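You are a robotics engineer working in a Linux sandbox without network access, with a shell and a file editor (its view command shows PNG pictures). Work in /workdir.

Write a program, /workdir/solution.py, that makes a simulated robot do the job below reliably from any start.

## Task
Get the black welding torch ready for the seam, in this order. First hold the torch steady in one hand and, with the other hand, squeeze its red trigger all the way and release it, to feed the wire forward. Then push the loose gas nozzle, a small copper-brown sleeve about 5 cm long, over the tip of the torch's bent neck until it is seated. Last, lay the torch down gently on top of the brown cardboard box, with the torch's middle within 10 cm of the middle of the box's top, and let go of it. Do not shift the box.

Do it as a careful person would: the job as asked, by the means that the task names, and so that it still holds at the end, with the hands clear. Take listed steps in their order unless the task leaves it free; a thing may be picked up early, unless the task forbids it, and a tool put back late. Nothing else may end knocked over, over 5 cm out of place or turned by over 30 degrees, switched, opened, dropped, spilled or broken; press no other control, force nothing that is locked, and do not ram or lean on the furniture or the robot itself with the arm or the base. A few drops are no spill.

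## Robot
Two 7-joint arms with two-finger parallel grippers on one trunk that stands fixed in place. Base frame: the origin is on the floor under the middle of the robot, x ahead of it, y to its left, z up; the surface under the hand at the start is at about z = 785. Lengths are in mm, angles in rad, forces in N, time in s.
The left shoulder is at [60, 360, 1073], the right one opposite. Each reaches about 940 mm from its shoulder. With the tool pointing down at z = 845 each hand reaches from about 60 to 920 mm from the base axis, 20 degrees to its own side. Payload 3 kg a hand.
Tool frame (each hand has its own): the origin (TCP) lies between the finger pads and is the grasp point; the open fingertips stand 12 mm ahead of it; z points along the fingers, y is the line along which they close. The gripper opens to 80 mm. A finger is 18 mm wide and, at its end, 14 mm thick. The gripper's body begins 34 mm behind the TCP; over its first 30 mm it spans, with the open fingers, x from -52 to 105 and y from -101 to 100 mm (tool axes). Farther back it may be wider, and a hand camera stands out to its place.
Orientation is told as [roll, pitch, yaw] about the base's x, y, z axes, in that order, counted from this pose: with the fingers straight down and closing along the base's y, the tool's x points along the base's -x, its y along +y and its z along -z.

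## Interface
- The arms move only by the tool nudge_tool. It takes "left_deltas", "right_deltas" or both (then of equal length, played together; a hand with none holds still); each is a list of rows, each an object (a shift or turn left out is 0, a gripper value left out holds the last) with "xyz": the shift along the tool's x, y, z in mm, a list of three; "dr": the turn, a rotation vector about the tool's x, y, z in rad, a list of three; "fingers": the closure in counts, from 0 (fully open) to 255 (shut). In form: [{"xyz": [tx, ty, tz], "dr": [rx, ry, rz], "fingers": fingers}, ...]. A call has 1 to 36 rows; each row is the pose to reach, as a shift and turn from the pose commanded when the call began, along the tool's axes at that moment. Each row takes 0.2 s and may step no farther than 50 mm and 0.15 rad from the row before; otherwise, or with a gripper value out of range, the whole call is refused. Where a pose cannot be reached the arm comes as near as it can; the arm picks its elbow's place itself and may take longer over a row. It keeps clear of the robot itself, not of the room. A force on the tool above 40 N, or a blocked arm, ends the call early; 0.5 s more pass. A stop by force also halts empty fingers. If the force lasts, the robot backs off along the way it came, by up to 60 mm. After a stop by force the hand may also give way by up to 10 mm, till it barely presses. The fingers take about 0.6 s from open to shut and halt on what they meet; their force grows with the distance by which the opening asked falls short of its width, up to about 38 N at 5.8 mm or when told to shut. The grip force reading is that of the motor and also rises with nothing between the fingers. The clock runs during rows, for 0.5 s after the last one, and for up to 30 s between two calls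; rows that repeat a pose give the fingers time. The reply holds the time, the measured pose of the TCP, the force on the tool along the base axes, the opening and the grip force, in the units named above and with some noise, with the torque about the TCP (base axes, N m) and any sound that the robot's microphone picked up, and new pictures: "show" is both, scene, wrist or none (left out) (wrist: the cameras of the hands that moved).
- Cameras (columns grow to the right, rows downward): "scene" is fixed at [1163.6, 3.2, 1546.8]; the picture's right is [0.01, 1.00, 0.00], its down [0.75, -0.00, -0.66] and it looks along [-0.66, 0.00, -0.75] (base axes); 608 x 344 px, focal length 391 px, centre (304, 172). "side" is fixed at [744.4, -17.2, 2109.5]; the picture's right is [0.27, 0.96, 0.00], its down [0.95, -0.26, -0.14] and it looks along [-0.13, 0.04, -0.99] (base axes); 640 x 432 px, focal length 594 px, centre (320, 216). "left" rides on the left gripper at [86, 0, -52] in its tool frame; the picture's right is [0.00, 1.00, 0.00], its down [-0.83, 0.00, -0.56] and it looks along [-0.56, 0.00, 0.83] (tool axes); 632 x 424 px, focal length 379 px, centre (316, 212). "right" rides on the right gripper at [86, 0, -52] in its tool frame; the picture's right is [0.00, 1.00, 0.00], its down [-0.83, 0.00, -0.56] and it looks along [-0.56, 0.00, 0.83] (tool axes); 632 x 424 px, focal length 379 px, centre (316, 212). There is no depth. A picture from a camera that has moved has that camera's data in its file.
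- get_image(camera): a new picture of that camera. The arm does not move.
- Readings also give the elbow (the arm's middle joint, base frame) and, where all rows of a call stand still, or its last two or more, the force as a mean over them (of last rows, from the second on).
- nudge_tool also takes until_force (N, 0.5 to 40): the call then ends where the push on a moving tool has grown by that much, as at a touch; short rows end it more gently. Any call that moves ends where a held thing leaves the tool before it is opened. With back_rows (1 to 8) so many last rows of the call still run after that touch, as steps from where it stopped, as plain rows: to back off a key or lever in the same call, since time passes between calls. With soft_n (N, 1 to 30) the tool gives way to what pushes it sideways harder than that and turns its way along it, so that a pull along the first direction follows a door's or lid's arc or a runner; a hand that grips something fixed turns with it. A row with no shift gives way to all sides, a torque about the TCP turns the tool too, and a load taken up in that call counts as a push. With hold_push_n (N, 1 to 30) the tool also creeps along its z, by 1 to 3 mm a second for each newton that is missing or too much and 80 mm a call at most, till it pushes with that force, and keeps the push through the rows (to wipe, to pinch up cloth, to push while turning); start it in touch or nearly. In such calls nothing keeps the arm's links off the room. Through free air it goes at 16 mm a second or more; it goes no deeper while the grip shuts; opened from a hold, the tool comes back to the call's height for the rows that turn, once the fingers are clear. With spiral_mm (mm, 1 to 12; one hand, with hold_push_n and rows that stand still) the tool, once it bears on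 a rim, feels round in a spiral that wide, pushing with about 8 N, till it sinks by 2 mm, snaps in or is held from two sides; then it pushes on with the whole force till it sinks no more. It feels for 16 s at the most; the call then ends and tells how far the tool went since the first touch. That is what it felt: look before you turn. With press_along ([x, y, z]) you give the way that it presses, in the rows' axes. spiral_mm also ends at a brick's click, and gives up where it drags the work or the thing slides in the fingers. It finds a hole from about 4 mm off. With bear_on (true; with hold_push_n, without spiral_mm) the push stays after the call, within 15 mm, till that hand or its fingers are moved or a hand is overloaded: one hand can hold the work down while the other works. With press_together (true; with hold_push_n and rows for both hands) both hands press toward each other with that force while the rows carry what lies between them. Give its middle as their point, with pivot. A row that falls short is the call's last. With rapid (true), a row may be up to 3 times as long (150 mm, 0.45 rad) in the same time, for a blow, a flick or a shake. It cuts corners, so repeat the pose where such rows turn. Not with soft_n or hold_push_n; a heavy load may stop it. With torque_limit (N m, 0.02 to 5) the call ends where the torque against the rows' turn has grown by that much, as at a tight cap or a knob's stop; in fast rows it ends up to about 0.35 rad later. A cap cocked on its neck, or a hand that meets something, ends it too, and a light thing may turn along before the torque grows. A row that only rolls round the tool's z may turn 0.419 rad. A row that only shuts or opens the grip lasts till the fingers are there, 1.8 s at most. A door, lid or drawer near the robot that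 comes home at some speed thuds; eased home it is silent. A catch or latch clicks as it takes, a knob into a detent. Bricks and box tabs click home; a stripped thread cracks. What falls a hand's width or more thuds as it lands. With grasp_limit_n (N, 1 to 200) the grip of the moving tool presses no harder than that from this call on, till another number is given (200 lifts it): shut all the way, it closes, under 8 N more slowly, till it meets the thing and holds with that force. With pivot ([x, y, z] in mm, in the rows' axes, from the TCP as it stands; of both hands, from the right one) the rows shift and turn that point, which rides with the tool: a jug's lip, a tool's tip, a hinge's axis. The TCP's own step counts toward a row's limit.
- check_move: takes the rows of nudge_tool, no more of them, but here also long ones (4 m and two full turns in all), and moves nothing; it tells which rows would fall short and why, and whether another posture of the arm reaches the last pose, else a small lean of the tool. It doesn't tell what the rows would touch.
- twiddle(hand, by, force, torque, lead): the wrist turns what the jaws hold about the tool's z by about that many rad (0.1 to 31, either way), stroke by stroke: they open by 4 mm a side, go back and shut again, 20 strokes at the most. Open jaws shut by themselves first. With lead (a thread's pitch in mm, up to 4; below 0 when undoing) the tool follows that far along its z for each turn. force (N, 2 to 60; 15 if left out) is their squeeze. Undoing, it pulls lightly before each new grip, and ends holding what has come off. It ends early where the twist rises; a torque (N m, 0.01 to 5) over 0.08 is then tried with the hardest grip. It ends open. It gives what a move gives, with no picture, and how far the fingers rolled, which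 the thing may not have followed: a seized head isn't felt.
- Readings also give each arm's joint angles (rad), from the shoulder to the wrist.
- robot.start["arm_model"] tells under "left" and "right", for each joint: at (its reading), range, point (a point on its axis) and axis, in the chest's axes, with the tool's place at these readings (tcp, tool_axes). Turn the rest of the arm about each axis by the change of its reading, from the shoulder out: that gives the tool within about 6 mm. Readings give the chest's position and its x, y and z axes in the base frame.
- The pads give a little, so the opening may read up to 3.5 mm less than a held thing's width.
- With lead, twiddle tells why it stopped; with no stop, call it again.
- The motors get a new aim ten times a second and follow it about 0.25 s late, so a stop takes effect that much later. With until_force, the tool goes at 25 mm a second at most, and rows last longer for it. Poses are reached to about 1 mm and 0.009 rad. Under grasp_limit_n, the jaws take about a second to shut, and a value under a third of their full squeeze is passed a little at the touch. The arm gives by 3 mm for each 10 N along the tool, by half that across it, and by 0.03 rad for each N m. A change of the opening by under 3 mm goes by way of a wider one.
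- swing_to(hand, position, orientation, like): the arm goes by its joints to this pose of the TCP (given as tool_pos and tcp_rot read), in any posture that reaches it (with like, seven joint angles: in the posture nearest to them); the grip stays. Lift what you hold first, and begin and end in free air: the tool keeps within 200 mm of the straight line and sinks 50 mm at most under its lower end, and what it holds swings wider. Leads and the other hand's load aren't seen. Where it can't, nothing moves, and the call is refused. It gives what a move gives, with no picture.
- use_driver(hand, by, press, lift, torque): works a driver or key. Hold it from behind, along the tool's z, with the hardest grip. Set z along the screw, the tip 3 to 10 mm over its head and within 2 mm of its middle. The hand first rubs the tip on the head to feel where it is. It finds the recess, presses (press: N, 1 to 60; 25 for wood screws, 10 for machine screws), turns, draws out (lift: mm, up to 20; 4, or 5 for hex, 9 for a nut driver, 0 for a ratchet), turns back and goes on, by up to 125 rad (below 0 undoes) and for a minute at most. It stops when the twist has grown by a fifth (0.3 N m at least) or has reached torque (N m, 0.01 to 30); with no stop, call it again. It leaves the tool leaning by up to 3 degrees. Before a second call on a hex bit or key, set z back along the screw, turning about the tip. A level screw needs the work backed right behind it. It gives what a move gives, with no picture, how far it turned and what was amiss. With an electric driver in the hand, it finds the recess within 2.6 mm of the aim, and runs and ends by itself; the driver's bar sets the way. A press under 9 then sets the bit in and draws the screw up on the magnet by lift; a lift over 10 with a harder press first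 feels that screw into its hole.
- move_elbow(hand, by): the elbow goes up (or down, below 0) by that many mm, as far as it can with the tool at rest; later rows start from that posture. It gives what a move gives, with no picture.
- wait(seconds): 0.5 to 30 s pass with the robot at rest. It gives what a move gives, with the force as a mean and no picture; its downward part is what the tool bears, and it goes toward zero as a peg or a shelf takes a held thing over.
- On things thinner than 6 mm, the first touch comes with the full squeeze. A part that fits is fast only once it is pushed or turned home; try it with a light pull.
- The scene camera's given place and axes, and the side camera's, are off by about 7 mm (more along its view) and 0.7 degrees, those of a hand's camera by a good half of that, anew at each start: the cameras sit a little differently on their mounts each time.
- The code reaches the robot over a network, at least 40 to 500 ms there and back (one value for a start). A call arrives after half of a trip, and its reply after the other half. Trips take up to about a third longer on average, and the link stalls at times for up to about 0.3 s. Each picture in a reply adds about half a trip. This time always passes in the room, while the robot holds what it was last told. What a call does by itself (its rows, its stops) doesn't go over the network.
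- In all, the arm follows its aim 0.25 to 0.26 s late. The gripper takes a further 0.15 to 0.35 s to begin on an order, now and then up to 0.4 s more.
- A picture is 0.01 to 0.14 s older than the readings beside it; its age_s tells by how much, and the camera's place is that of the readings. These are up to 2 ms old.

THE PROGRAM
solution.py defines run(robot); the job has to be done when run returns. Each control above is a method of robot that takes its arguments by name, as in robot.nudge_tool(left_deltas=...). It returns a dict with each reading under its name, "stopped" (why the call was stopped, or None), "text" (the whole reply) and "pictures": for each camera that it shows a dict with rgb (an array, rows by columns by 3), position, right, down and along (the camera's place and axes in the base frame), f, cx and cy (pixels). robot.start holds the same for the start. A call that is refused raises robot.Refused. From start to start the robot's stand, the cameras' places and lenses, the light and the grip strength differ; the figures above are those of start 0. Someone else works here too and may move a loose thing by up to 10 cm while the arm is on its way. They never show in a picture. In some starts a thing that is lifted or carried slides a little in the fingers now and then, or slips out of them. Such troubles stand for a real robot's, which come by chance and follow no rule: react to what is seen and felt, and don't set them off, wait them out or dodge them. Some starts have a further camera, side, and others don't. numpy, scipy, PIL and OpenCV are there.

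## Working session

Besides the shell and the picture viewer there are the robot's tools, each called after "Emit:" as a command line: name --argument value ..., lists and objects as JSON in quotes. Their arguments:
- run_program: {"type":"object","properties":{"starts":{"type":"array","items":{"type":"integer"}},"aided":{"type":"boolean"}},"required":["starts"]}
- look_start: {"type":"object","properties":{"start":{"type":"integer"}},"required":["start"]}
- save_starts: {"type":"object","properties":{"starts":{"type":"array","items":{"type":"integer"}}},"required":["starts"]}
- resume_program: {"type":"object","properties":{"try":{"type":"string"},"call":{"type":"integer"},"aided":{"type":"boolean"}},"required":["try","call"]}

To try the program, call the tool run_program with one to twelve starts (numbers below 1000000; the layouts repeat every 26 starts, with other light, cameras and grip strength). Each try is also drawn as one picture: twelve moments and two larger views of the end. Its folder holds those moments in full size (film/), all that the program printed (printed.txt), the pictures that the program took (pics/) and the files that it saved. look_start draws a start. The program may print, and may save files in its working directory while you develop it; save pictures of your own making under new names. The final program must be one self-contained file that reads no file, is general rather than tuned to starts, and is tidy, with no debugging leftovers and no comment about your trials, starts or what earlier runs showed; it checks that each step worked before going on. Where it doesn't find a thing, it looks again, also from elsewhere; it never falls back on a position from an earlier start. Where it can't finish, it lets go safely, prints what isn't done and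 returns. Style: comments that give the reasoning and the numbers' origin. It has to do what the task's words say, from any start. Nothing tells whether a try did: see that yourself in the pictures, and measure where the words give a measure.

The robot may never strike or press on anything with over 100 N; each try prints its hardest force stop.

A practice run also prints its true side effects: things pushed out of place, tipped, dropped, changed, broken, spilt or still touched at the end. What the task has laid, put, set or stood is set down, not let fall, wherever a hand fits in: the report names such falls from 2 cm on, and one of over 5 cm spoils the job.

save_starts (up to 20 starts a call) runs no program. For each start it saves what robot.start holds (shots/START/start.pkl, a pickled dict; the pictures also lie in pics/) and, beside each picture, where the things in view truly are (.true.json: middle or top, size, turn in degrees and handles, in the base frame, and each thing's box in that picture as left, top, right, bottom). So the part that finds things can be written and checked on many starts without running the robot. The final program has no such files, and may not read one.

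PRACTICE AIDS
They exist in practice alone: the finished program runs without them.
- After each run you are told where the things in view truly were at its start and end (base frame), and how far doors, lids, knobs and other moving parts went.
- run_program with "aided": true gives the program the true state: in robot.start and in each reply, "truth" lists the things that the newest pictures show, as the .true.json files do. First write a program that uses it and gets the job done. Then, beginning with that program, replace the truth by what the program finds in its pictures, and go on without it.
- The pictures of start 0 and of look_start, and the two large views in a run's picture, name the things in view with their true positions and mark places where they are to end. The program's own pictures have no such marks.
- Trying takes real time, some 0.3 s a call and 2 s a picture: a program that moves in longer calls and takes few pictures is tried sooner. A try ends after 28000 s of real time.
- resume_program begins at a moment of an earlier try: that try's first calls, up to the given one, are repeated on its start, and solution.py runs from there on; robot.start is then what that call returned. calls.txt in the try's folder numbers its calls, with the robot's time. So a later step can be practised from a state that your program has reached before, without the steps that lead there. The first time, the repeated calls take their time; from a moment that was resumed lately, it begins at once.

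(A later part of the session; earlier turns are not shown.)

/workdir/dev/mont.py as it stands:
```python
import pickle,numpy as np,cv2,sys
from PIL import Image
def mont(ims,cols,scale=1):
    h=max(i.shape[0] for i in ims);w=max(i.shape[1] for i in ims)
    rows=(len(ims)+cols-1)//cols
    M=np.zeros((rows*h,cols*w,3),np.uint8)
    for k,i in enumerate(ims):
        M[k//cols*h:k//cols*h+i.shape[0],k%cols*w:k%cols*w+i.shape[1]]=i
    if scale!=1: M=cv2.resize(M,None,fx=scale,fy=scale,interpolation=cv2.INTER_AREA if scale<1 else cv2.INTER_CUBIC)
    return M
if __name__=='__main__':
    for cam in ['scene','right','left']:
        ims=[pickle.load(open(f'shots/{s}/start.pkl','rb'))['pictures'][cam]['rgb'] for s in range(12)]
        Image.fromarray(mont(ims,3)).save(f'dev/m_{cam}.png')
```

View /workdir/dev/m_scene.png

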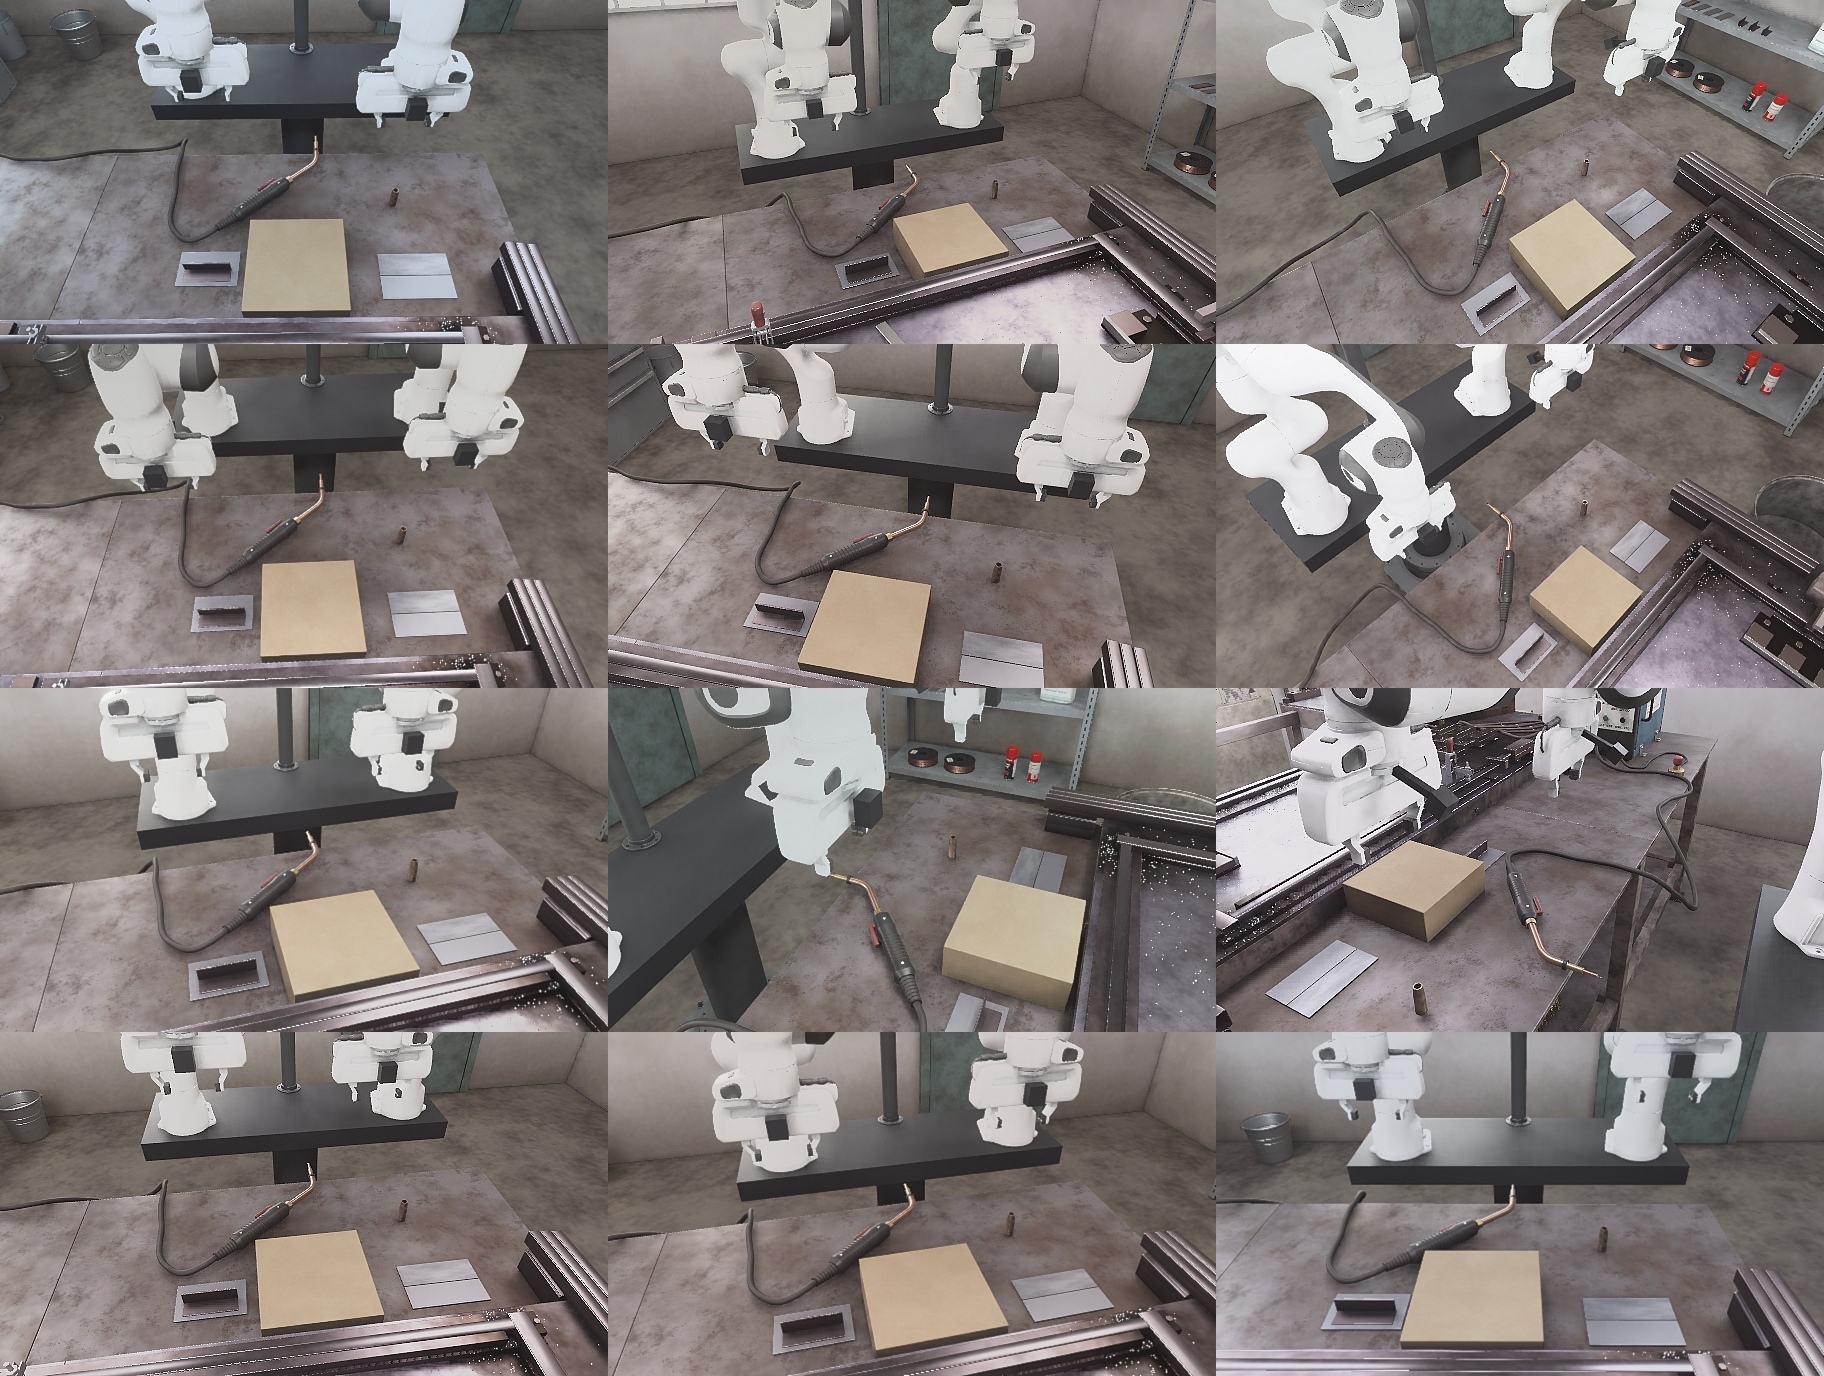

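View /workdir/dev/m_right.png

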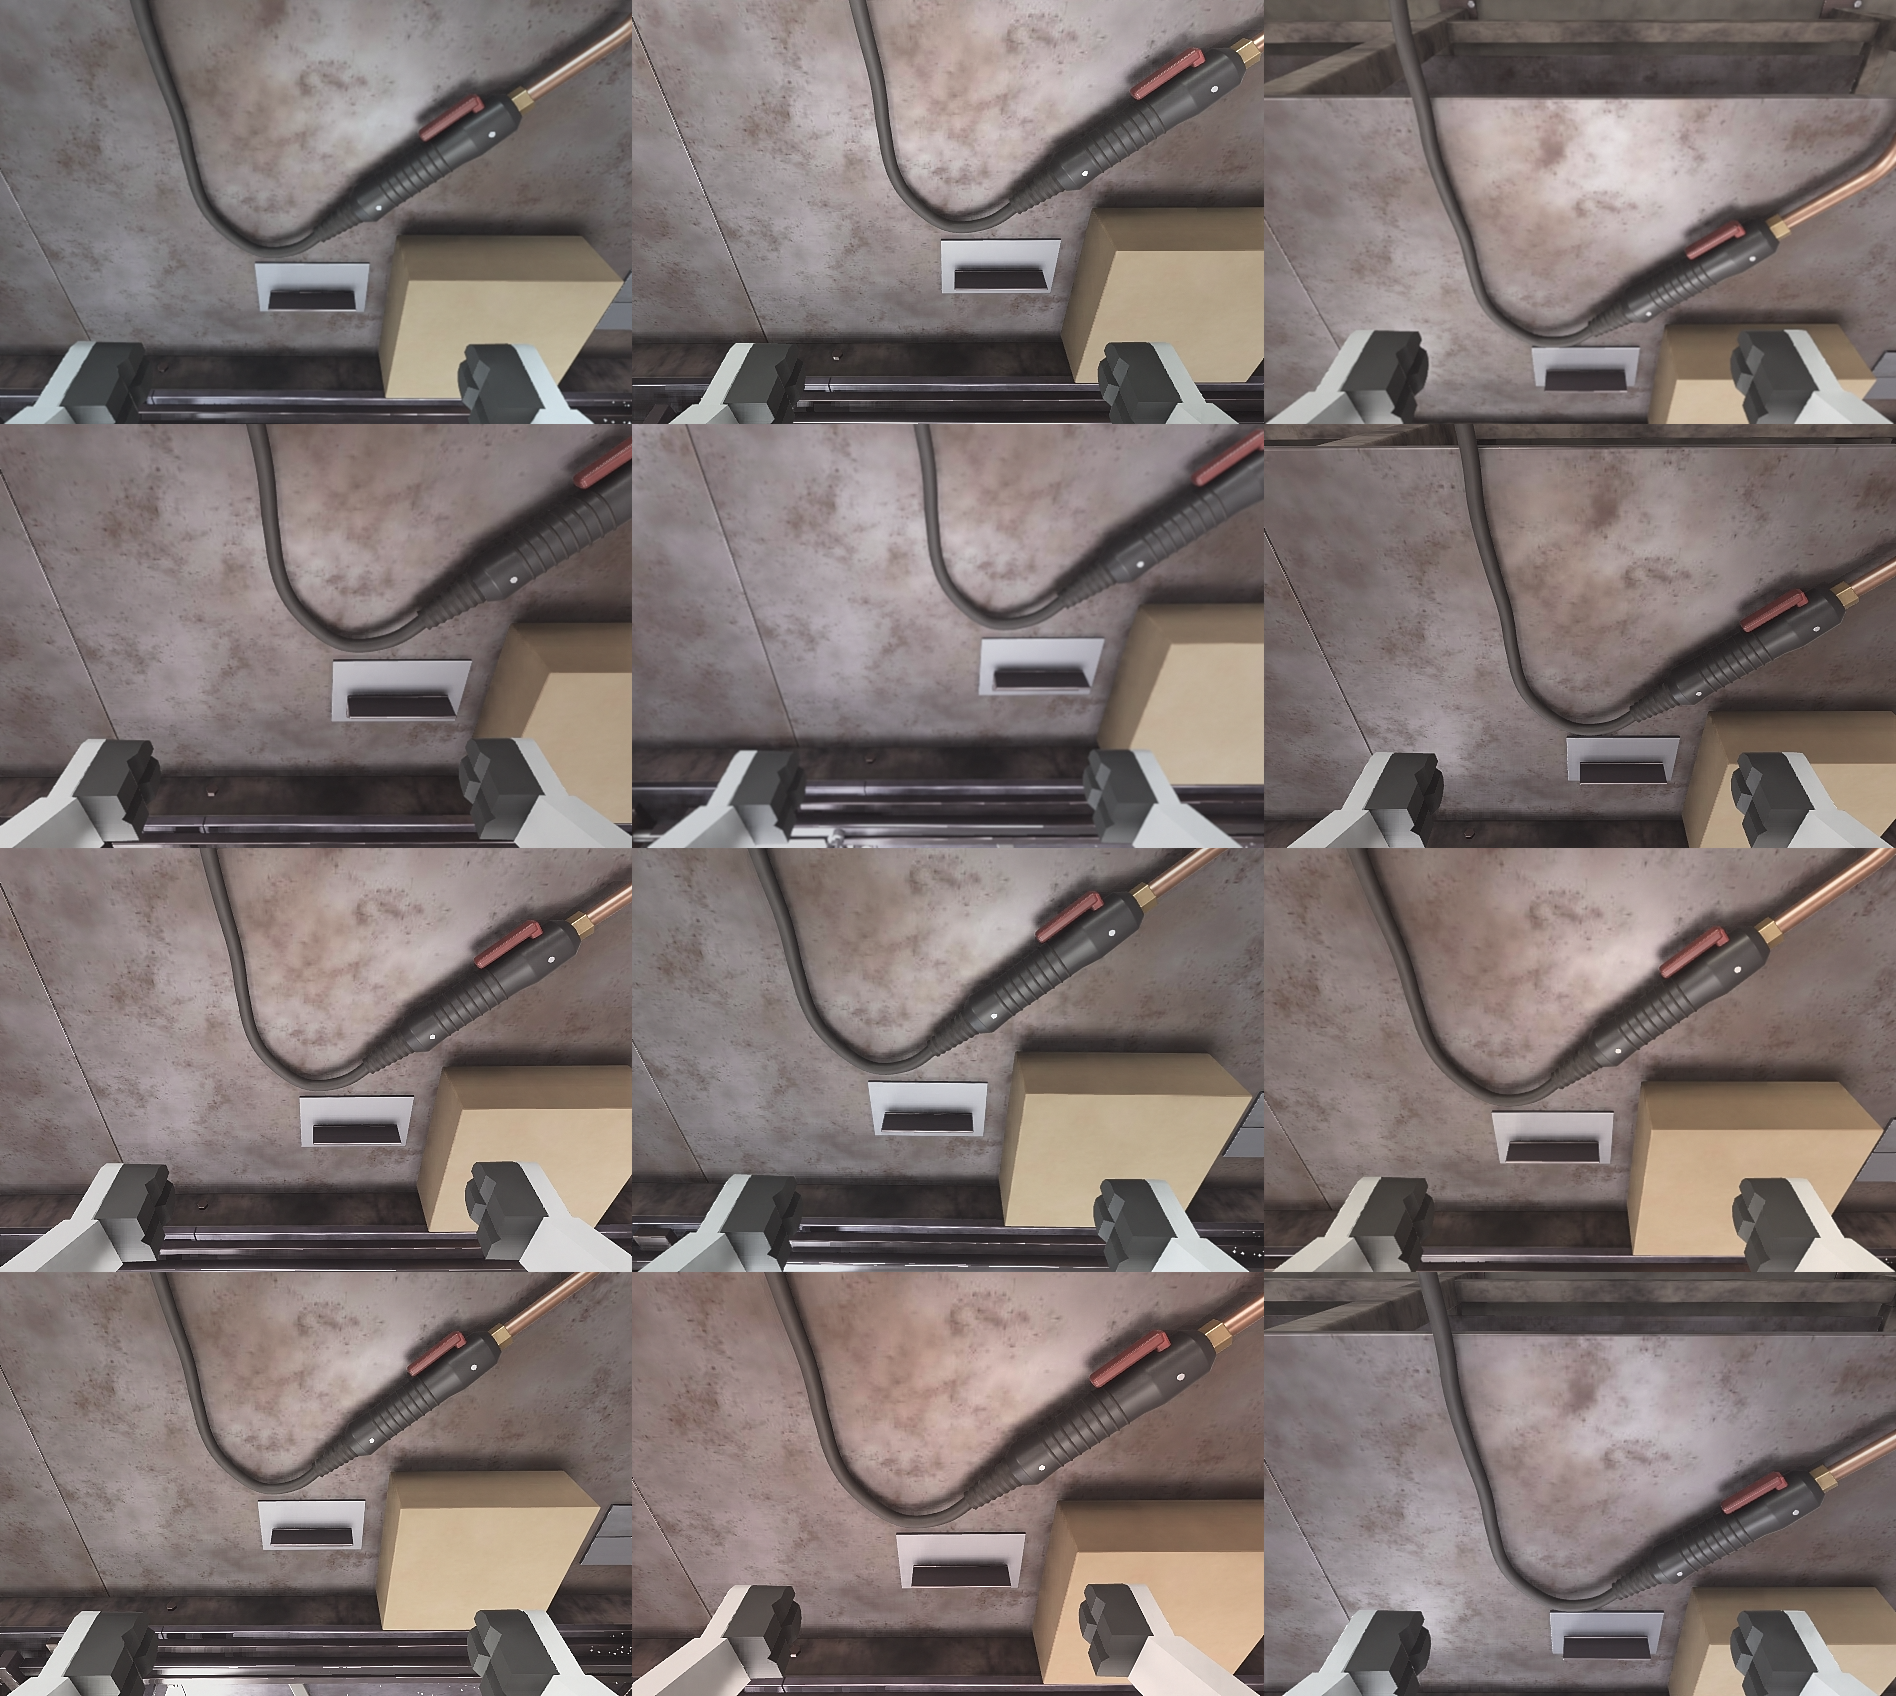

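```bash
cd /workdir; cat > dev/lib0.py <<'E'
import numpy as np, cv2, pickle, time
from scipy.spatial.transform import Rotation as Rot
R0=np.diag([-1.,1,-1])
def rpy2R(r): return Rot.from_euler('xyz',r).as_matrix()@R0
def R2rpy(R): return Rot.from_matrix(R@R0).as_euler('xyz')
def rv(v): return Rot.from_rotvec(np.asarray(v,float)).as_matrix()
def unit(v): v=np.asarray(v,float); return v/np.linalg.norm(v)
class Bot:
    def __init__(s,robot):
        s.r=robot; s.last=robot.start; s.log=[]
    def pose(s,h): return np.array(s.last[h+'_tool_pos'],float), rpy2R(s.last[h+'_tcp_rot'])
    def rows(s,h,p,R,n=None,step=40,turn=.12):
        p0,Ra=s.pose(h)
        d=Ra.T@(np.asarray(p,float)-p0); w=Rot.from_matrix(Ra.T@R).as_rotvec()
        if n is None: n=max(1,int(np.ceil(max(np.linalg.norm(d)/step,np.linalg.norm(w)/turn))))
        return [dict(xyz=(d*k/n).tolist(),dr=(w*k/n).tolist()) for k in range(1,n+1)]
    def move(s,h,p,R,fingers=None,step=40,turn=.12,hold=0,**kw):
        rows=s.rows(h,p,R,step=step,turn=turn)
        rows+= [dict(rows[-1]) for _ in range(hold)]
        if fingers is not None:
            for r in rows: r['fingers']=fingers
        s.last=s.r.nudge_tool(**{h+'_deltas':rows},**kw)
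        q,Q=s.pose(h)
        print(h,'t',s.last['time_s'],'pos',q,'err',np.round(q-p,1),round(Rot.from_matrix(Q.T@R).magnitude(),3),'F',s.last[h+'_force'],'T',s.last[h+'_ft_torque'],'w',s.last[h+'_gripper_width'],s.last['stopped'])
        return s.last
    def grip(s,h,f,n=5,**kw):
        s.last=s.r.nudge_tool(**{h+'_deltas':[dict(fingers=f)]*n},**kw)
        print(h,'grip',s.last[h+'_gripper_width'],s.last[h+'_grip_force'],'F',s.last[h+'_force'],'T',s.last[h+'_ft_torque'],s.last['stopped'])
        return s.last
    def snap(s,c,tag=''):
        r=s.r.get_image(camera=c)
        s.log.append(dict(tag=tag,cam=c,pic=r['pictures'][c],last={k:v for k,v in s.last.items() if k!='pictures'},reply={k:v for k,v in r.items() if k!='pictures'}))
        return r
    def save(s): pickle.dump(s.log,open('log.pkl','wb'))
def look_pose(target,dist,yaw,pitch=0.,roll=0.):
    R=rv([0,0,yaw])@rv([0,pitch,0])@rv([roll,0,0])@R0
    cam=np.asarray(target,float)-dist*(R@np.array([-.5628,0,.8266]))
    return cam-R@np.array([86.4,0,-51.6]),R
E
cat > dev/e1.py <<'E'
def run(robot):
    b=Bot(robot)
    b.move('left',[560,420,1080],R0)
    for tag,t,d,yaw,pitch in [('all',[530,-70,803],330,0,.597),('handle',[580,-110,803],190,0.6,.597),('neck',[450,10,803],170,0,.597),('tip',[410,20,803],130,0,.45),('tip2',[410,20,803],170,0,0.2),('tip3',[420,20,803],200,1.2,0),('h2',[570,-100,803],200,.6,0),('h3',[570,-100,803],260,-.5,0)]:
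        p,R=look_pose(t,d,yaw,pitch)
        print(tag,p)
        b.move('right',p,R,hold=1)
        r=b.snap('right',tag)
    print(r['text']); print(r.keys())
    b.move('right',[520,-300,1060],R0)
    for tag,t,d,yaw,pitch in [('n1',[600,220,820],200,0,0),('n2',[600,220,838],130,0,.597),('n3',[600,220,815],140,0,-.3)]:
        p,R=look_pose(t,d,yaw,pitch)
        print(tag,p)
        b.move('left',p,R,hold=1)
        b.snap('left',tag)
    b.save()
E
cat dev/lib0.py dev/e1.py > solution.py; python3 -c "
exec(open('dev/lib0.py').read())
for tag,t,d,yaw,pitch in [('all',[530,-70,803],330,0,.597),('handle',[580,-110,803],190,0.6,.597),('neck',[450,10,803],170,0,.597),('tip',[410,20,803],130,0,.45),('tip2',[410,20,803],170,0,0.2),('tip3',[420,20,803],200,1.2,0),('h2',[570,-100,803],200,.6,0),('h3',[570,-100,803],260,-.5,0),('n1',[600,220,820],200,0,0),('n2',[600,220,838],130,0,.597),('n3',[600,220,815],140,0,-.3)]:
    p,R=look_pose(t,d,yaw,pitch); print(tag,p.round(),(R@[-.5628,0,.8266]).round(2))
"
```

```text
all [ 572.  -70. 1042.] [ 0.  0. -1.]
handle [615. -86. 902.] [ 0.  0. -1.]
neck [492.  10. 882.] [ 0.  0. -1.]
tip [446.  20. 848.] [ 0.15  0.   -0.99]
tip2 [419.  20. 892.] [ 0.39  0.   -0.92]
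tip3 [411.  -4. 917.] [ 0.2   0.52 -0.83]
h2 [ 548. -115.  917.] [ 0.46  0.32 -0.83]
h3 [517. -71. 966.] [ 0.49 -0.27 -0.83]
n1 [574. 220. 934.] [ 0.56  0.   -0.83]
n2 [642. 220. 877.] [ 0.  0. -1.]
n3 [588. 220. 879.] [ 0.78  0.   -0.62]
```

Emit:
run_program --starts '[0]' --aided true

```text
start 0: the program ran to its end; ended at 33 s after 24 calls; force stops 0; side effects: none; picture: runs/003_start0/film.png
truly, at the start (base frame, mm): welding torch middle [532.0, -74.0, 804.0], turned -90.0 degrees; torch trigger middle [552.0, -84.0, 803.0], turned to -0.0 degrees (shut 0.0, open 8.0); wire carton middle [790.0, -10.0, 820.0], turned -90.0 degrees; gas nozzle middle [600.0, 220.0, 811.0], turned -90.0 degrees; butt joint plate middle [764.0, 240.0, 787.0], turned -90.0 degrees; butt joint plate middle [816.0, 240.0, 787.0], turned -90.0 degrees; angle bracket middle [787.0, -200.0, 804.0], turned -90.0 degrees; fillet base plate middle [770.0, -200.0, 787.0], turned -90.0 degrees; box section offcut middle [830.0, 442.0, 812.0], turned 0.0 degrees
truly, at the end (base frame, mm): welding torch middle [532.0, -74.0, 804.0], turned -90.0 degrees; torch trigger middle [552.0, -84.0, 803.0], turned to -0.0 degrees (shut 0.0, open 8.0); wire carton middle [790.0, -10.0, 820.0], turned -90.0 degrees; gas nozzle middle [600.0, 220.0, 811.0], turned -90.0 degrees; butt joint plate middle [764.0, 240.0, 787.0], turned -90.0 degrees; butt joint plate middle [816.0, 240.0, 787.0], turned -90.0 degrees; box section offcut middle [830.0, 442.0, 812.0], turned 0.0 degrees; angle bracket middle [787.0, -200.0, 804.0], turned -90.0 degrees; fillet base plate middle [770.0, -200.0, 787.0], turned -90.0 degrees; square tube middle [964.0, 411.0, 865.0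], turned 0.0 degrees; torch cable middle [497.0, -612.0, 778.0]; square tube middle [967.0, 433.0, 865.0], turned 0.0 degrees; square tube middle [970.0, 454.0, 865.0], turned 0.0 degrees
truly, parts that move: torch trigger turns from 0 (shut) to 8 (open) degrees: -0 at the start, -0 to -0 on the way, -0 at the end
left t 1.9 pos [ 562.4  418.3 1079.3] err [ 2.4 -1.7 -0.7] 0.004 F [1.1, -0.1, -0.2] T [0.01, 0.0, 0.0] w 79.7 None
all [ 572.19478045  -70.         1041.75628822]
right t 3.8 pos [ 572.8  -68.8 1042.7] err [0.6 1.2 0.9] 0.002 F [0.7, -0.6, -0.4] T [-0.01, 0.04, 0.0] w 79.8 None
handle [614.91329828 -86.11452754 901.75553123]
right t 6.2 pos [614.7 -87.3 900.9] err [-0.2 -1.2 -0.9] 0.006 F [0.1, -0.2, 0.4] T [-0.01, 0.01, 0.05] w 79.8 None
neck [492.31724937  10.         881.75542309]
right t 8.7 pos [493.5   9.8 882.7] err [ 1.2 -0.2  0.9] 0.007 F [0.6, 0.4, -0.2] T [0.01, 0.0, 0.01] w 79.8 None
tip [446.21462265  20.         847.53997043]
right t 10.5 pos [444.9  20.4 846.6] err [-1.3  0.4 -0.9] 0.005 F [0.1, 0.6, -0.2] T [-0.04, -0.04, 0.01] w 79.8 None
tip2 [418.57497666  20.         891.99233695]
right t 12.5 pos [418.6  19.3 892.4] err [ 0.  -0.7  0.4] 0.004 F [-0.1, -0.3, 0.1] T [0.01, 0.05, 0.04] w 79.8 None
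tip3 [410.52072114  -4.38214249 916.72      ]
right t 16.3 pos [410.3  -4.3 917.2] err [-0.2  0.1  0.5] 0.005 F [-0.5, -0.5, 0.4] T [-0.02, -0.02, 0.0] w 79.8 None
h2 [ 548.40922031 -114.7710471   916.72      ]
right t 18.9 pos [ 548.7 -116.8  916. ] err [ 0.3 -2.  -0.7] 0.002 F [-0.5, 0.2, -0.8] T [0.01, 0.01, -0.03] w 79.8 None
h3 [517.40823223 -71.26898632 966.316     ]
right t 22.3 pos [518.2 -69.4 966.7] err [0.8 1.9 0.4] 0.005 F [0.0, -0.2, -0.3] T [0.0, -0.01, -0.03] w 79.8 None
taken
dict_keys(['stopped', 'text', 'taken', 'truth', 'pictures'])
right t 24.9 pos [ 518.8 -298.7 1062.4] err [-1.2  1.3  2.4] 0.005 F [0.1, -0.1, 0.3] T [-0.01, 0.02, 0.01] w 79.8 None
n1 [573.84 220.   933.72]
left t 27.4 pos [570.6 222.2 934.5] err [-3.2  2.2  0.8] 0.0 F [0.6, -0.3, -0.3] T [-0.02, 0.0, -0.02] w 79.7 None
n2 [642.3478666  220.         876.75520681]
left t 29.8 pos [643.8 219.1 875.8] err [ 1.5 -0.9 -1. ] 0.006 F [0.7, -0.7, -0.6] T [0.0, 0.01, 0.0] w 79.7 None
n3 [588.31826228 220.         878.50831476]
left t 32.9 pos [588.2 220.4 878.1] err [-0.1  0.4 -0.4] 0.006 F [-0.2, 0.0, -0.9] T [0.0, -0.05, 0.02] w 79.7 None
```

```bash
cd /workdir; ls runs/003_start0 runs/003_start0/pics; cat runs/003_start0/calls.txt | head -8; cat > dev/show.py <<'E'
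import sys,pickle,numpy as np
sys.path.insert(0,'/workdir/dev')
from mont import mont
from PIL import Image
import cv2
L=pickle.load(open(sys.argv[1]+'/log.pkl','rb'))
idx=[int(a) for a in sys.argv[3].split(',')] if len(sys.argv)>3 else range(len(L))
ims=[]
for i in idx:
    im=L[i]['pic']['rgb'].copy(); cv2.putText(im,f"{i} {L[i]['tag']}",(5,16),0,.55,(255,255,0),1,cv2.LINE_AA); ims.append(im)
Image.fromarray(mont(ims,int(sys.argv[2]),float(sys.argv[4]) if len(sys.argv)>4 else 1)).save('/workdir/dev/v.png')
E
python3 dev/show.py runs/003_start0 3
```

```text
runs/003_start0:
calls.txt
film
film.png
log.pkl
pics
printed.txt
solution.py

runs/003_start0/pics:
000_left.json
000_left.png
000_right.json
000_right.png
000_scene.json
000_scene.png
000_side.json
000_side.png
003_right.json
003_right.png
006_right.json
006_right.png
008_right.json
008_right.png
010_right.json
010_right.png
013_right.json
013_right.png
015_right.json
015_right.png
018_right.json
018_right.png
020_right.json
020_right.png
024_left.json
024_left.png
026_left.json
026_left.png
029_left.json
029_left.png
1 1.9 s nudge_tool
2 3.8 s nudge_tool
3 4.1 s get_image
4 6.2 s nudge_tool
5 6.5 s get_image
6 8.7 s nudge_tool
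7 8.9 s get_image
8 10.5 s nudge_tool
```

View /workdir/dev/v.png

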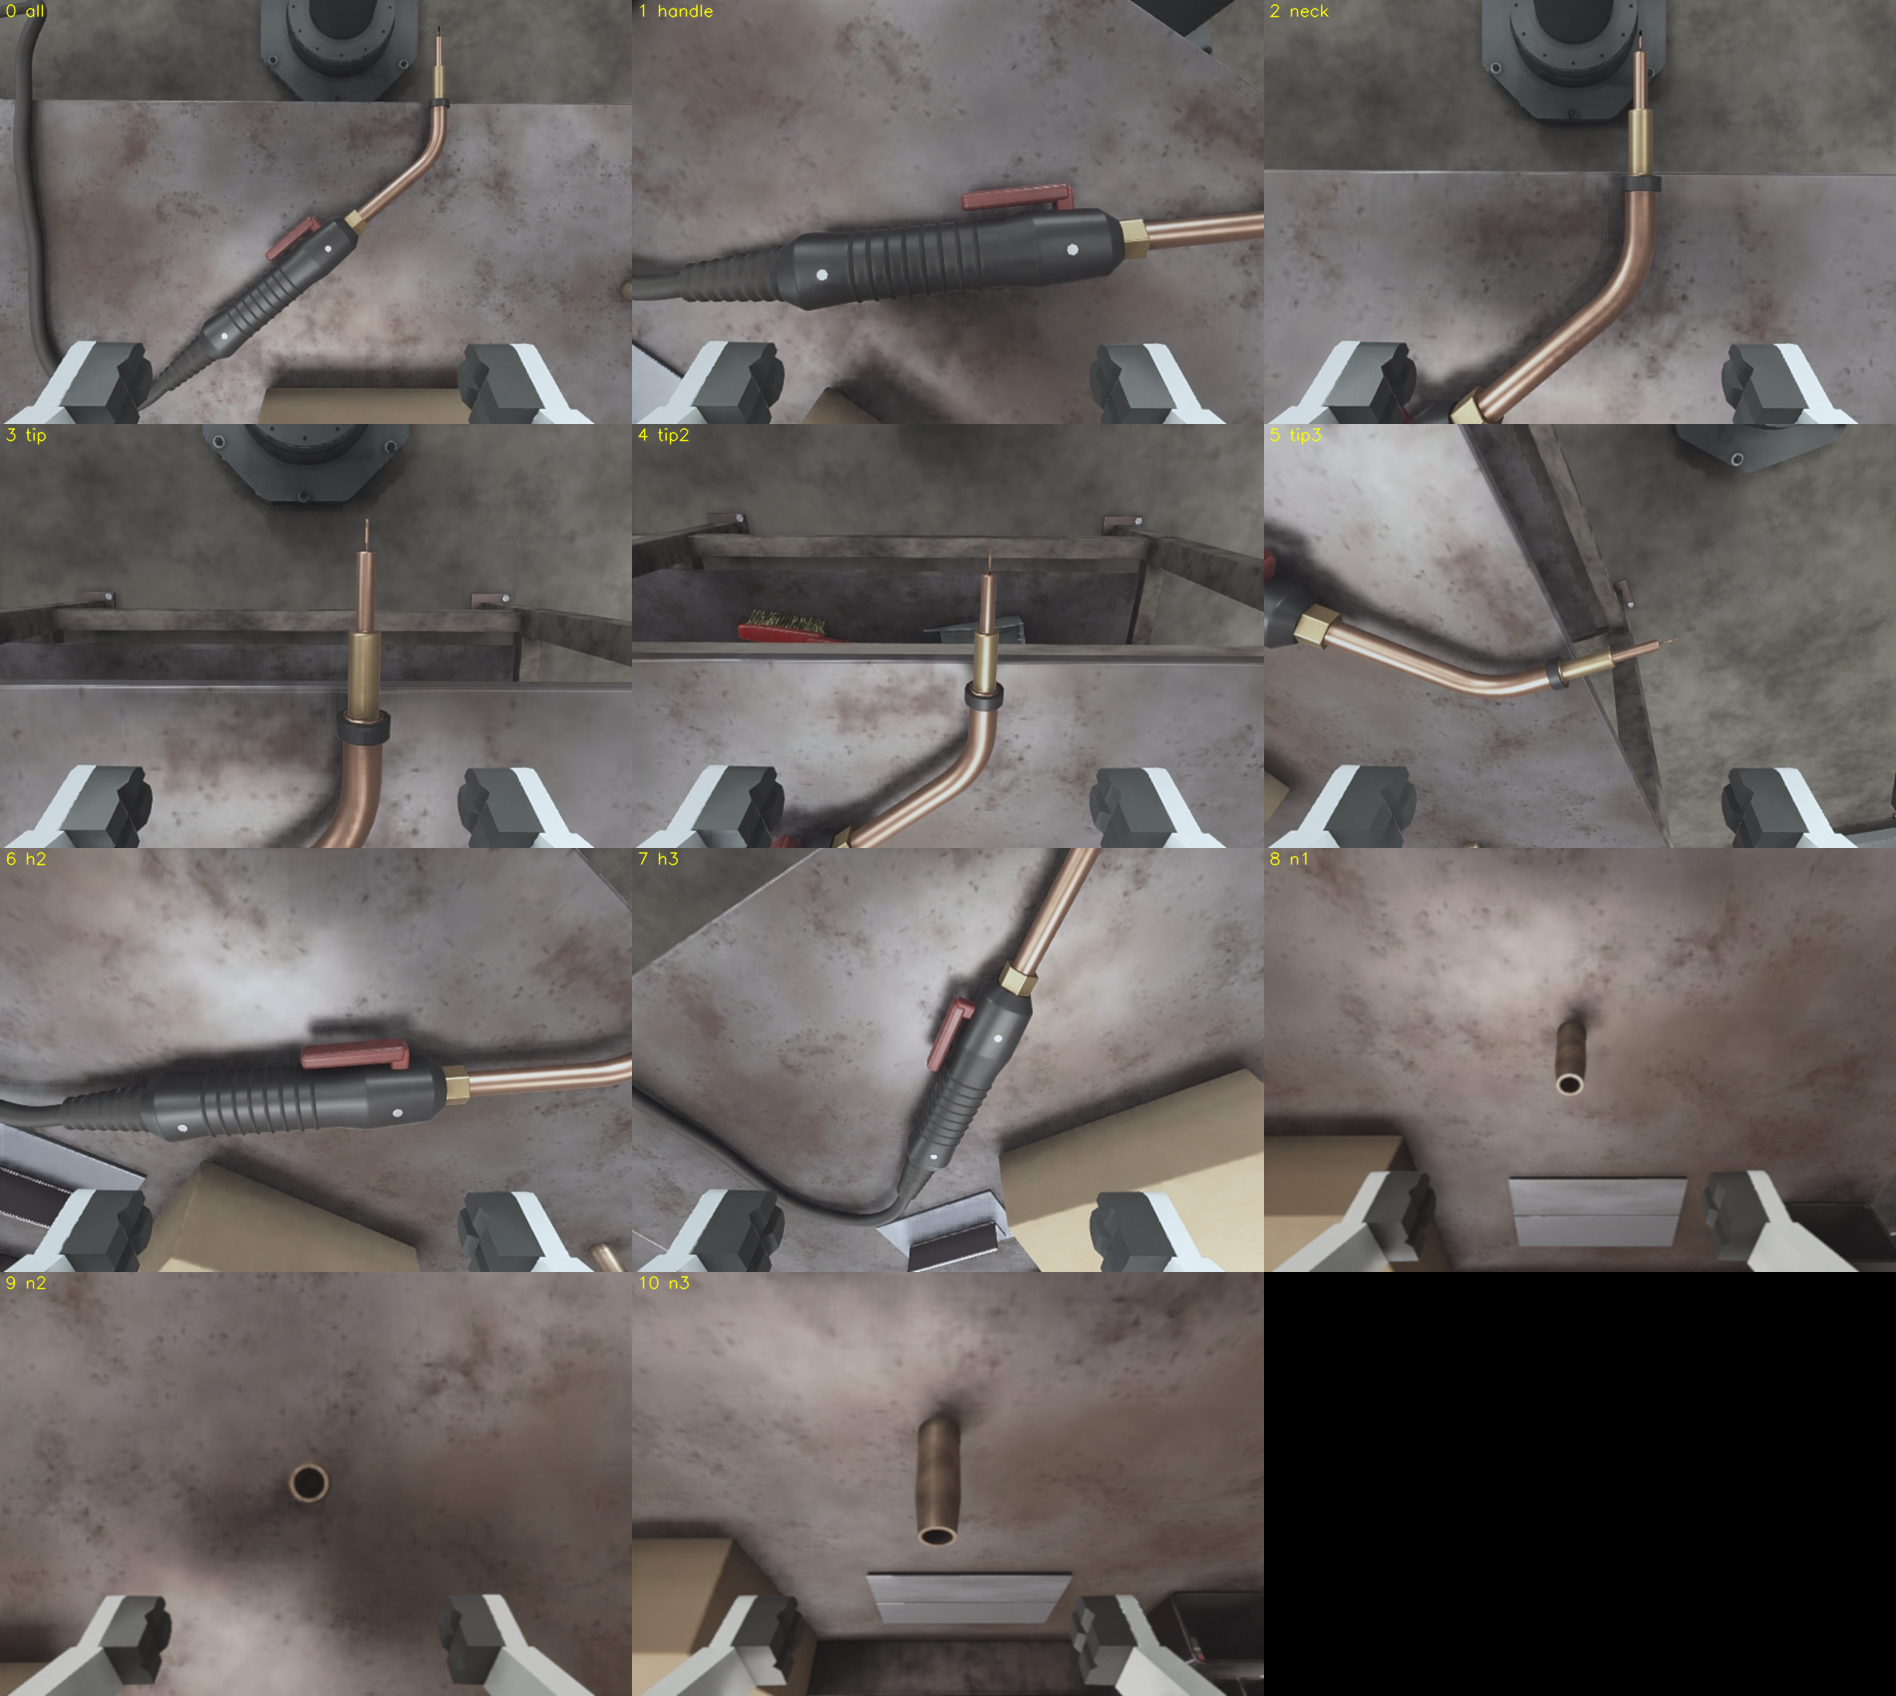

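```bash
cd /workdir; cat > dev/cal.py <<'E'
import sys,pickle,numpy as np,cv2
from scipy.optimize import least_squares
exec(open('/workdir/dev/lib0.py').read())
def camR(p): return np.c_[p['right'],p['down'],p['along']]
def orth(R):
    u,_,v=np.linalg.svd(R); return u@v
def ortho(pic,x,z,x0,y0,w,h,res=.5):
    R=orth(camR(pic)); C=np.array(pic['position'])+R@x[:3]; R=R@rv(x[3:6])
    K=np.array([[pic['f'],0,pic['cx']-.5],[0,pic['f'],pic['cy']-.5],[0,0,1]])
    H=K@R.T@np.c_[[0,res,0],[res,0,0],np.array([x0,y0,z])-C]
    return cv2.warpPerspective(pic['rgb'],H,(w,h),flags=cv2.INTER_CUBIC|cv2.WARP_INVERSE_MAP),H
def back(pic,x,uv,z,k1=0,fs=1):
    R=orth(camR(pic)); C=np.array(pic['position'])+R@x[:3]; R=R@rv(x[3:6])
    n=(uv-[pic['cx']-.5,pic['cy']-.5])/(pic['f']*fs); n=n*(1+k1*(n**2).sum(1,keepdims=True))
    d=np.c_[n,np.ones(len(n))]@R.T
    return C+d*((z-C[2])/d[:,2:3])
def matches(pics):
    sift=cv2.SIFT_create(4000,contrastThreshold=.008)
    F=[]
    for p in pics:
        im,H=ortho(p,np.zeros(6),785,400,-500,1600,900,.6)
        g=cv2.cvtColor(im,cv2.COLOR_RGB2GRAY)
        m=cv2.warpPerspective(np.pad(np.full((320,620),255,np.uint8),((6,98),(6,6))),H,(1600,900),flags=cv2.WARP_INVERSE_MAP)
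        k,d=sift.detectAndCompute(g,m); xy=np.array([a.pt for a in k])
        F.append((xy,d,cv2.perspectiveTransform(xy[None],H)[0]))
    M=[]
    for i in range(len(pics)):
        for j in range(i):
            m=cv2.BFMatcher().knnMatch(F[i][1],F[j][1],k=2)
            m=np.array([(a.queryIdx,a.trainIdx) for a,b in m if a.distance<.75*b.distance and np.linalg.norm(F[i][0][a.queryIdx]-F[j][0][a.trainIdx])<30])
            if len(m)<12: continue
            _,inl=cv2.findHomography(F[i][0][m[:,0]],F[j][0][m[:,1]],cv2.RANSAC,1.5)
            m=m[inl[:,0]>0]
            if len(m)>=12: M.append((i,j,F[i][2][m[:,0]],F[j][2][m[:,1]]))
    return M
if __name__=='__main__':
  L=pickle.load(open(sys.argv[1]+'/log.pkl','rb'))
  for l in L:
    h=l['cam'];P=np.array(l['last'][h+'_tool_pos']);R=rpy2R(l['last'][h+'_tcp_rot'])
    print(l['tag'],(R.T@(l['pic']['position']-P)).round(2),(R.T@l['pic']['along']).round(4),(R.T@l['pic']['right']).round(4))
  for cam in ['right','left']:
    pics=[l['pic'] for l in L if l['cam']==cam]
    M=matches(pics); print([(i,j,len(a)) for i,j,a,b in M])
    for free in [6,7,9]:
        def res(x):
            x=np.r_[x,np.zeros(9-len(x))]
            return np.concatenate([(back(pics[i],x,a,785+x[6],x[7],1+x[8])-back(pics[j],x,b,785+x[6],x[7],1+x[8]))[:,:2].ravel() for i,j,a,b in M])
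        r=least_squares(res,np.zeros(free),loss='soft_l1',f_scale=.4,x_scale=[1,1,1,.003,.003,.003,1,.01,.01][:free])
        print(cam,free,r.x.round(4),np.median(abs(res(np.zeros(free)))),np.median(abs(r.fun)), np.sqrt(np.diag(np.linalg.inv(r.jac.T@r.jac))).round(4)*.4)
E
python3 dev/cal.py runs/003_start0
```

```text
all [ 86.11   0.09 -51.81] [-5.620e-01 -1.000e-04  8.271e-01] [-0.e+00  1.e+00  1.e-04]
handle [ 86.36   0.46 -51.58] [-0.5631 -0.0011  0.8264] [-5.0e-04  1.0e+00  1.2e-03]
neck [ 8.655e+01 -6.000e-02 -5.180e+01] [-5.630e-01  8.000e-04  8.265e-01] [ 0.0014  1.     -0.    ]
tip [ 86.48  -0.11 -51.93] [-5.622e-01 -1.000e-04  8.271e-01] [9.e-04 1.e+00 7.e-04]
tip2 [ 86.36   0.   -52.19] [-5.615e-01  7.000e-04  8.275e-01] [2.e-03 1.e+00 5.e-04]
tip3 [ 8.643e+01  6.000e-02 -5.210e+01] [-0.5628 -0.0018  0.8266] [-7.0000e-04  1.0001e+00  1.7000e-03]
h2 [ 86.43   0.68 -51.77] [-5.637e-01  1.000e-04  8.260e-01] [0.0028 0.9999 0.0017]
h3 [ 8.644e+01 -7.000e-02 -5.175e+01] [-0.5624  0.0015  0.827 ] [ 1.5e-03  1.0e+00 -8.0e-04]
n1 [ 86.7  -0.5 -51.9] [-5.627e-01  5.000e-04  8.266e-01] [ 8.e-04  1.e+00 -1.e-04]
n2 [ 86.61  -0.26 -51.66] [-5.648e-01 -2.000e-04  8.252e-01] [1.e-03 1.e+00 9.e-04]
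n3 [ 86.03  -0.51 -51.73] [-5.622e-01  6.000e-04  8.271e-01] [ 9.e-04  1.e+00 -3.e-04]
[(1, 0, 187), (2, 0, 60), (2, 1, 63), (4, 0, 74), (4, 1, 56), (4, 2, 81), (5, 0, 94), (5, 1, 38), (5, 2, 30), (5, 4, 66), (6, 0, 136), (6, 1, 99), (6, 2, 45), (6, 4, 51), (6, 5, 133), (7, 0, 327), (7, 1, 143), (7, 2, 62), (7, 4, 60), (7, 5, 46), (7, 6, 86)]
right 6 [ 2.6476e+00 -2.2557e+00  5.5306e+00 -6.6000e-03  4.0000e-04 -5.0000e-03] 1.9500045776368324 0.18340168274631452 [3.648e-02 3.252e-02 2.020e-02 1.200e-04 1.200e-04 8.000e-05]
right 7 [ 2.6451e+00 -2.1313e+00  5.4199e+00 -6.3000e-03  4.0000e-04 -5.0000e-03
  1.4780e-01] 1.9500045776368324 0.1843405099169786 [3.636e-02 3.952e-02 2.880e-02 1.200e-04 1.200e-04 8.000e-05 2.728e-02]
right 9 [ 2.6479e+00 -2.1407e+00  5.2888e+00 -6.4000e-03  4.0000e-04 -5.0000e-03
  1.4850e-01 -8.0000e-04  3.0000e-04] 1.9500045776368324 0.18318993370574788 [3.656e-02 4.008e-02 9.716e-02 1.200e-04 1.200e-04 8.000e-05 2.732e-02
 5.200e-04 3.600e-04]
[(1, 0, 112), (2, 0, 158), (2, 1, 58)]
left 6 [-4.27681e+01 -1.72110e+00 -9.94200e+00 -7.40000e-03 -3.60000e-03
  1.20000e-03] 0.9439453124999204 0.11354616909106596 [5.76764e+00 7.82400e-02 2.00720e-01 4.40000e-04 5.60000e-04 4.00000e-04]
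left 7 [ 1.920716e+02 -3.304600e+00 -7.555100e+00 -2.900000e-03 -3.200000e-03
  2.000000e-03 -2.248100e+00] 0.9439453124999204 0.09833930390516343 [4.520472e+01 3.112800e-01 4.965600e-01 9.600000e-04 5.600000e-04
 4.400000e-04 4.295200e-01]
left 9 [ 1.922674e+02 -3.309300e+00 -7.643400e+00 -2.900000e-03 -3.200000e-03
  2.000000e-03 -2.245800e+00 -5.000000e-04  6.000000e-04] 0.9439453124999204 0.10034302178530652 [4.74598e+01 3.19960e-01 6.08800e-01 1.04000e-03 5.60000e-04 4.40000e-04
 4.58600e-01 3.60000e-03 2.36000e-03]
```

```bash
cd /workdir; cat > dev/meas.py <<'E'
import sys; sys.path.insert(0,'/workdir/dev')
from cal import *
from PIL import Image
L=pickle.load(open('runs/003_start0/log.pkl','rb'))
x=np.array([2.6476,-2.2557,5.5306,-.0066,.0004,-.005])
def ray(pic,uv):
    R=orth(camR(pic)); C=np.array(pic['position'])+R@x[:3]; R=R@rv(x[3:6])
    return C,unit(R@np.r_[(np.array(uv)-[pic['cx']-.5,pic['cy']-.5])/pic['f'],1])
def tri(obs):
    A=0;b=0
    for i,uv in obs:
        C,d=ray(L[i]['pic'],uv); P=np.eye(3)-np.outer(d,d);A=A+P;b=b+P@C
    X=np.linalg.solve(A,b)
    return X.round(1),[round(np.linalg.norm(np.cross(X-ray(L[i]['pic'],uv)[0],ray(L[i]['pic'],uv)[1])),2) for i,uv in obs]
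def cen(i,uv):
    g=L[i]['pic']['rgb'].astype(float).mean(2); u,v=uv
    w=np.clip(g[v-8:v+9,u-8:u+9]-150,0,30); yy,xx=np.mgrid[v-8:v+9,u-8:u+9]
    return i,((w*xx).sum()/w.sum(),(w*yy).sum()/w.sum())
if __name__=='__main__':
    print('front screw',tri([cen(0,(328,248)),cen(1,(441,249)),cen(6,(397,264)),cen(7,(366,190))]))
    print('rear screw',tri([cen(0,(224,336)),cen(1,(190,274)),cen(6,(182,280)),cen(7,(302,309))]))
    print('tip end',tri([(0,(439,36.5)),(2,(377,52)),(3,(365.5,128)),(4,(357,150.5)),(5,(394,220))]))
    print('collar',tri([(0,(439,102)),(2,(378.5,183)),(3,(363,303)),(4,(352,271)),(5,(292,249))]))
    def view(i,org,ang,w,h,res):
        pic=L[i]['pic'];R=orth(camR(pic)); C=np.array(pic['position'])+R@x[:3]; R=R@rv(x[3:6])
        K=np.array([[pic['f'],0,pic['cx']-.5],[0,pic['f'],pic['cy']-.5],[0,0,1]])
        a=np.array([np.cos(ang),np.sin(ang),0]);n=np.array([np.sin(ang),-np.cos(ang),0])
        o=np.array(org)+a*w[0]+n*h[0]
        H=K@R.T@np.c_[a*res,n*res,o-C]
        im=cv2.warpPerspective(pic['rgb'],H,(int((w[1]-w[0])/res),int((h[1]-h[0])/res)),flags=cv2.INTER_CUBIC|cv2.WARP_INVERSE_MAP)
        im=np.clip((im/255.)**.7*255,0,255).astype(np.uint8)
        ov=im.copy()
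        for t in range(w[0],w[1],10):
            cv2.line(ov,(int((t-w[0])/res),0),(int((t-w[0])/res),9999),(0,255,255),1); cv2.putText(im,str(t),(int((t-w[0])/res)+1,12),0,.4,(255,255,0))
        for t in range(h[0],h[1],10):
            cv2.line(ov,(0,int((t-h[0])/res)),(9999,int((t-h[0])/res)),(0,255,255),1); cv2.putText(im,str(t),(0,int((t-h[0])/res)-2),0,.4,(255,255,0))
        return cv2.addWeighted(im,.8,ov,.2,0)
    f,_=tri([cen(0,(328,248)),cen(1,(441,249)),cen(6,(397,264)),cen(7,(366,190))]);r,_=tri([cen(0,(224,336)),cen(1,(190,274)),cen(6,(182,280)),cen(7,(302,309))])
    ang=np.arctan2(*(f-r)[[1,0]]);print(np.degrees(ang),np.linalg.norm(f-r))
    ang=np.radians(130)
    from mont import mont
    Image.fromarray(np.vstack([view(1,[f[0],f[1],803],ang,(-210,90),(-40,30),1/6),view(2,[f[0],f[1],803],ang,(-80,220),(-100,20),1/6)])).save('dev/v.png')
E
python3 dev/meas.py
```

```text
front screw (array([559.9, -55.8, 821.9]), [np.float64(0.15), np.float64(0.18), np.float64(0.23), np.float64(0.19)])
rear screw (array([ 631.3, -139.2,  821.8]), [np.float64(0.17), np.float64(0.14), np.float64(0.12), np.float64(0.1)])
tip end (array([380.8,  38.7, 805.2]), [np.float64(0.2), np.float64(0.51), np.float64(0.28), np.float64(0.27), np.float64(0.5)])
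collar (array([437.3,  39.1, 805.3]), [np.float64(0.91), np.float64(1.02), np.float64(0.37), np.float64(0.2), np.float64(1.36)])
130.56733153131015 109.78856953253374
```

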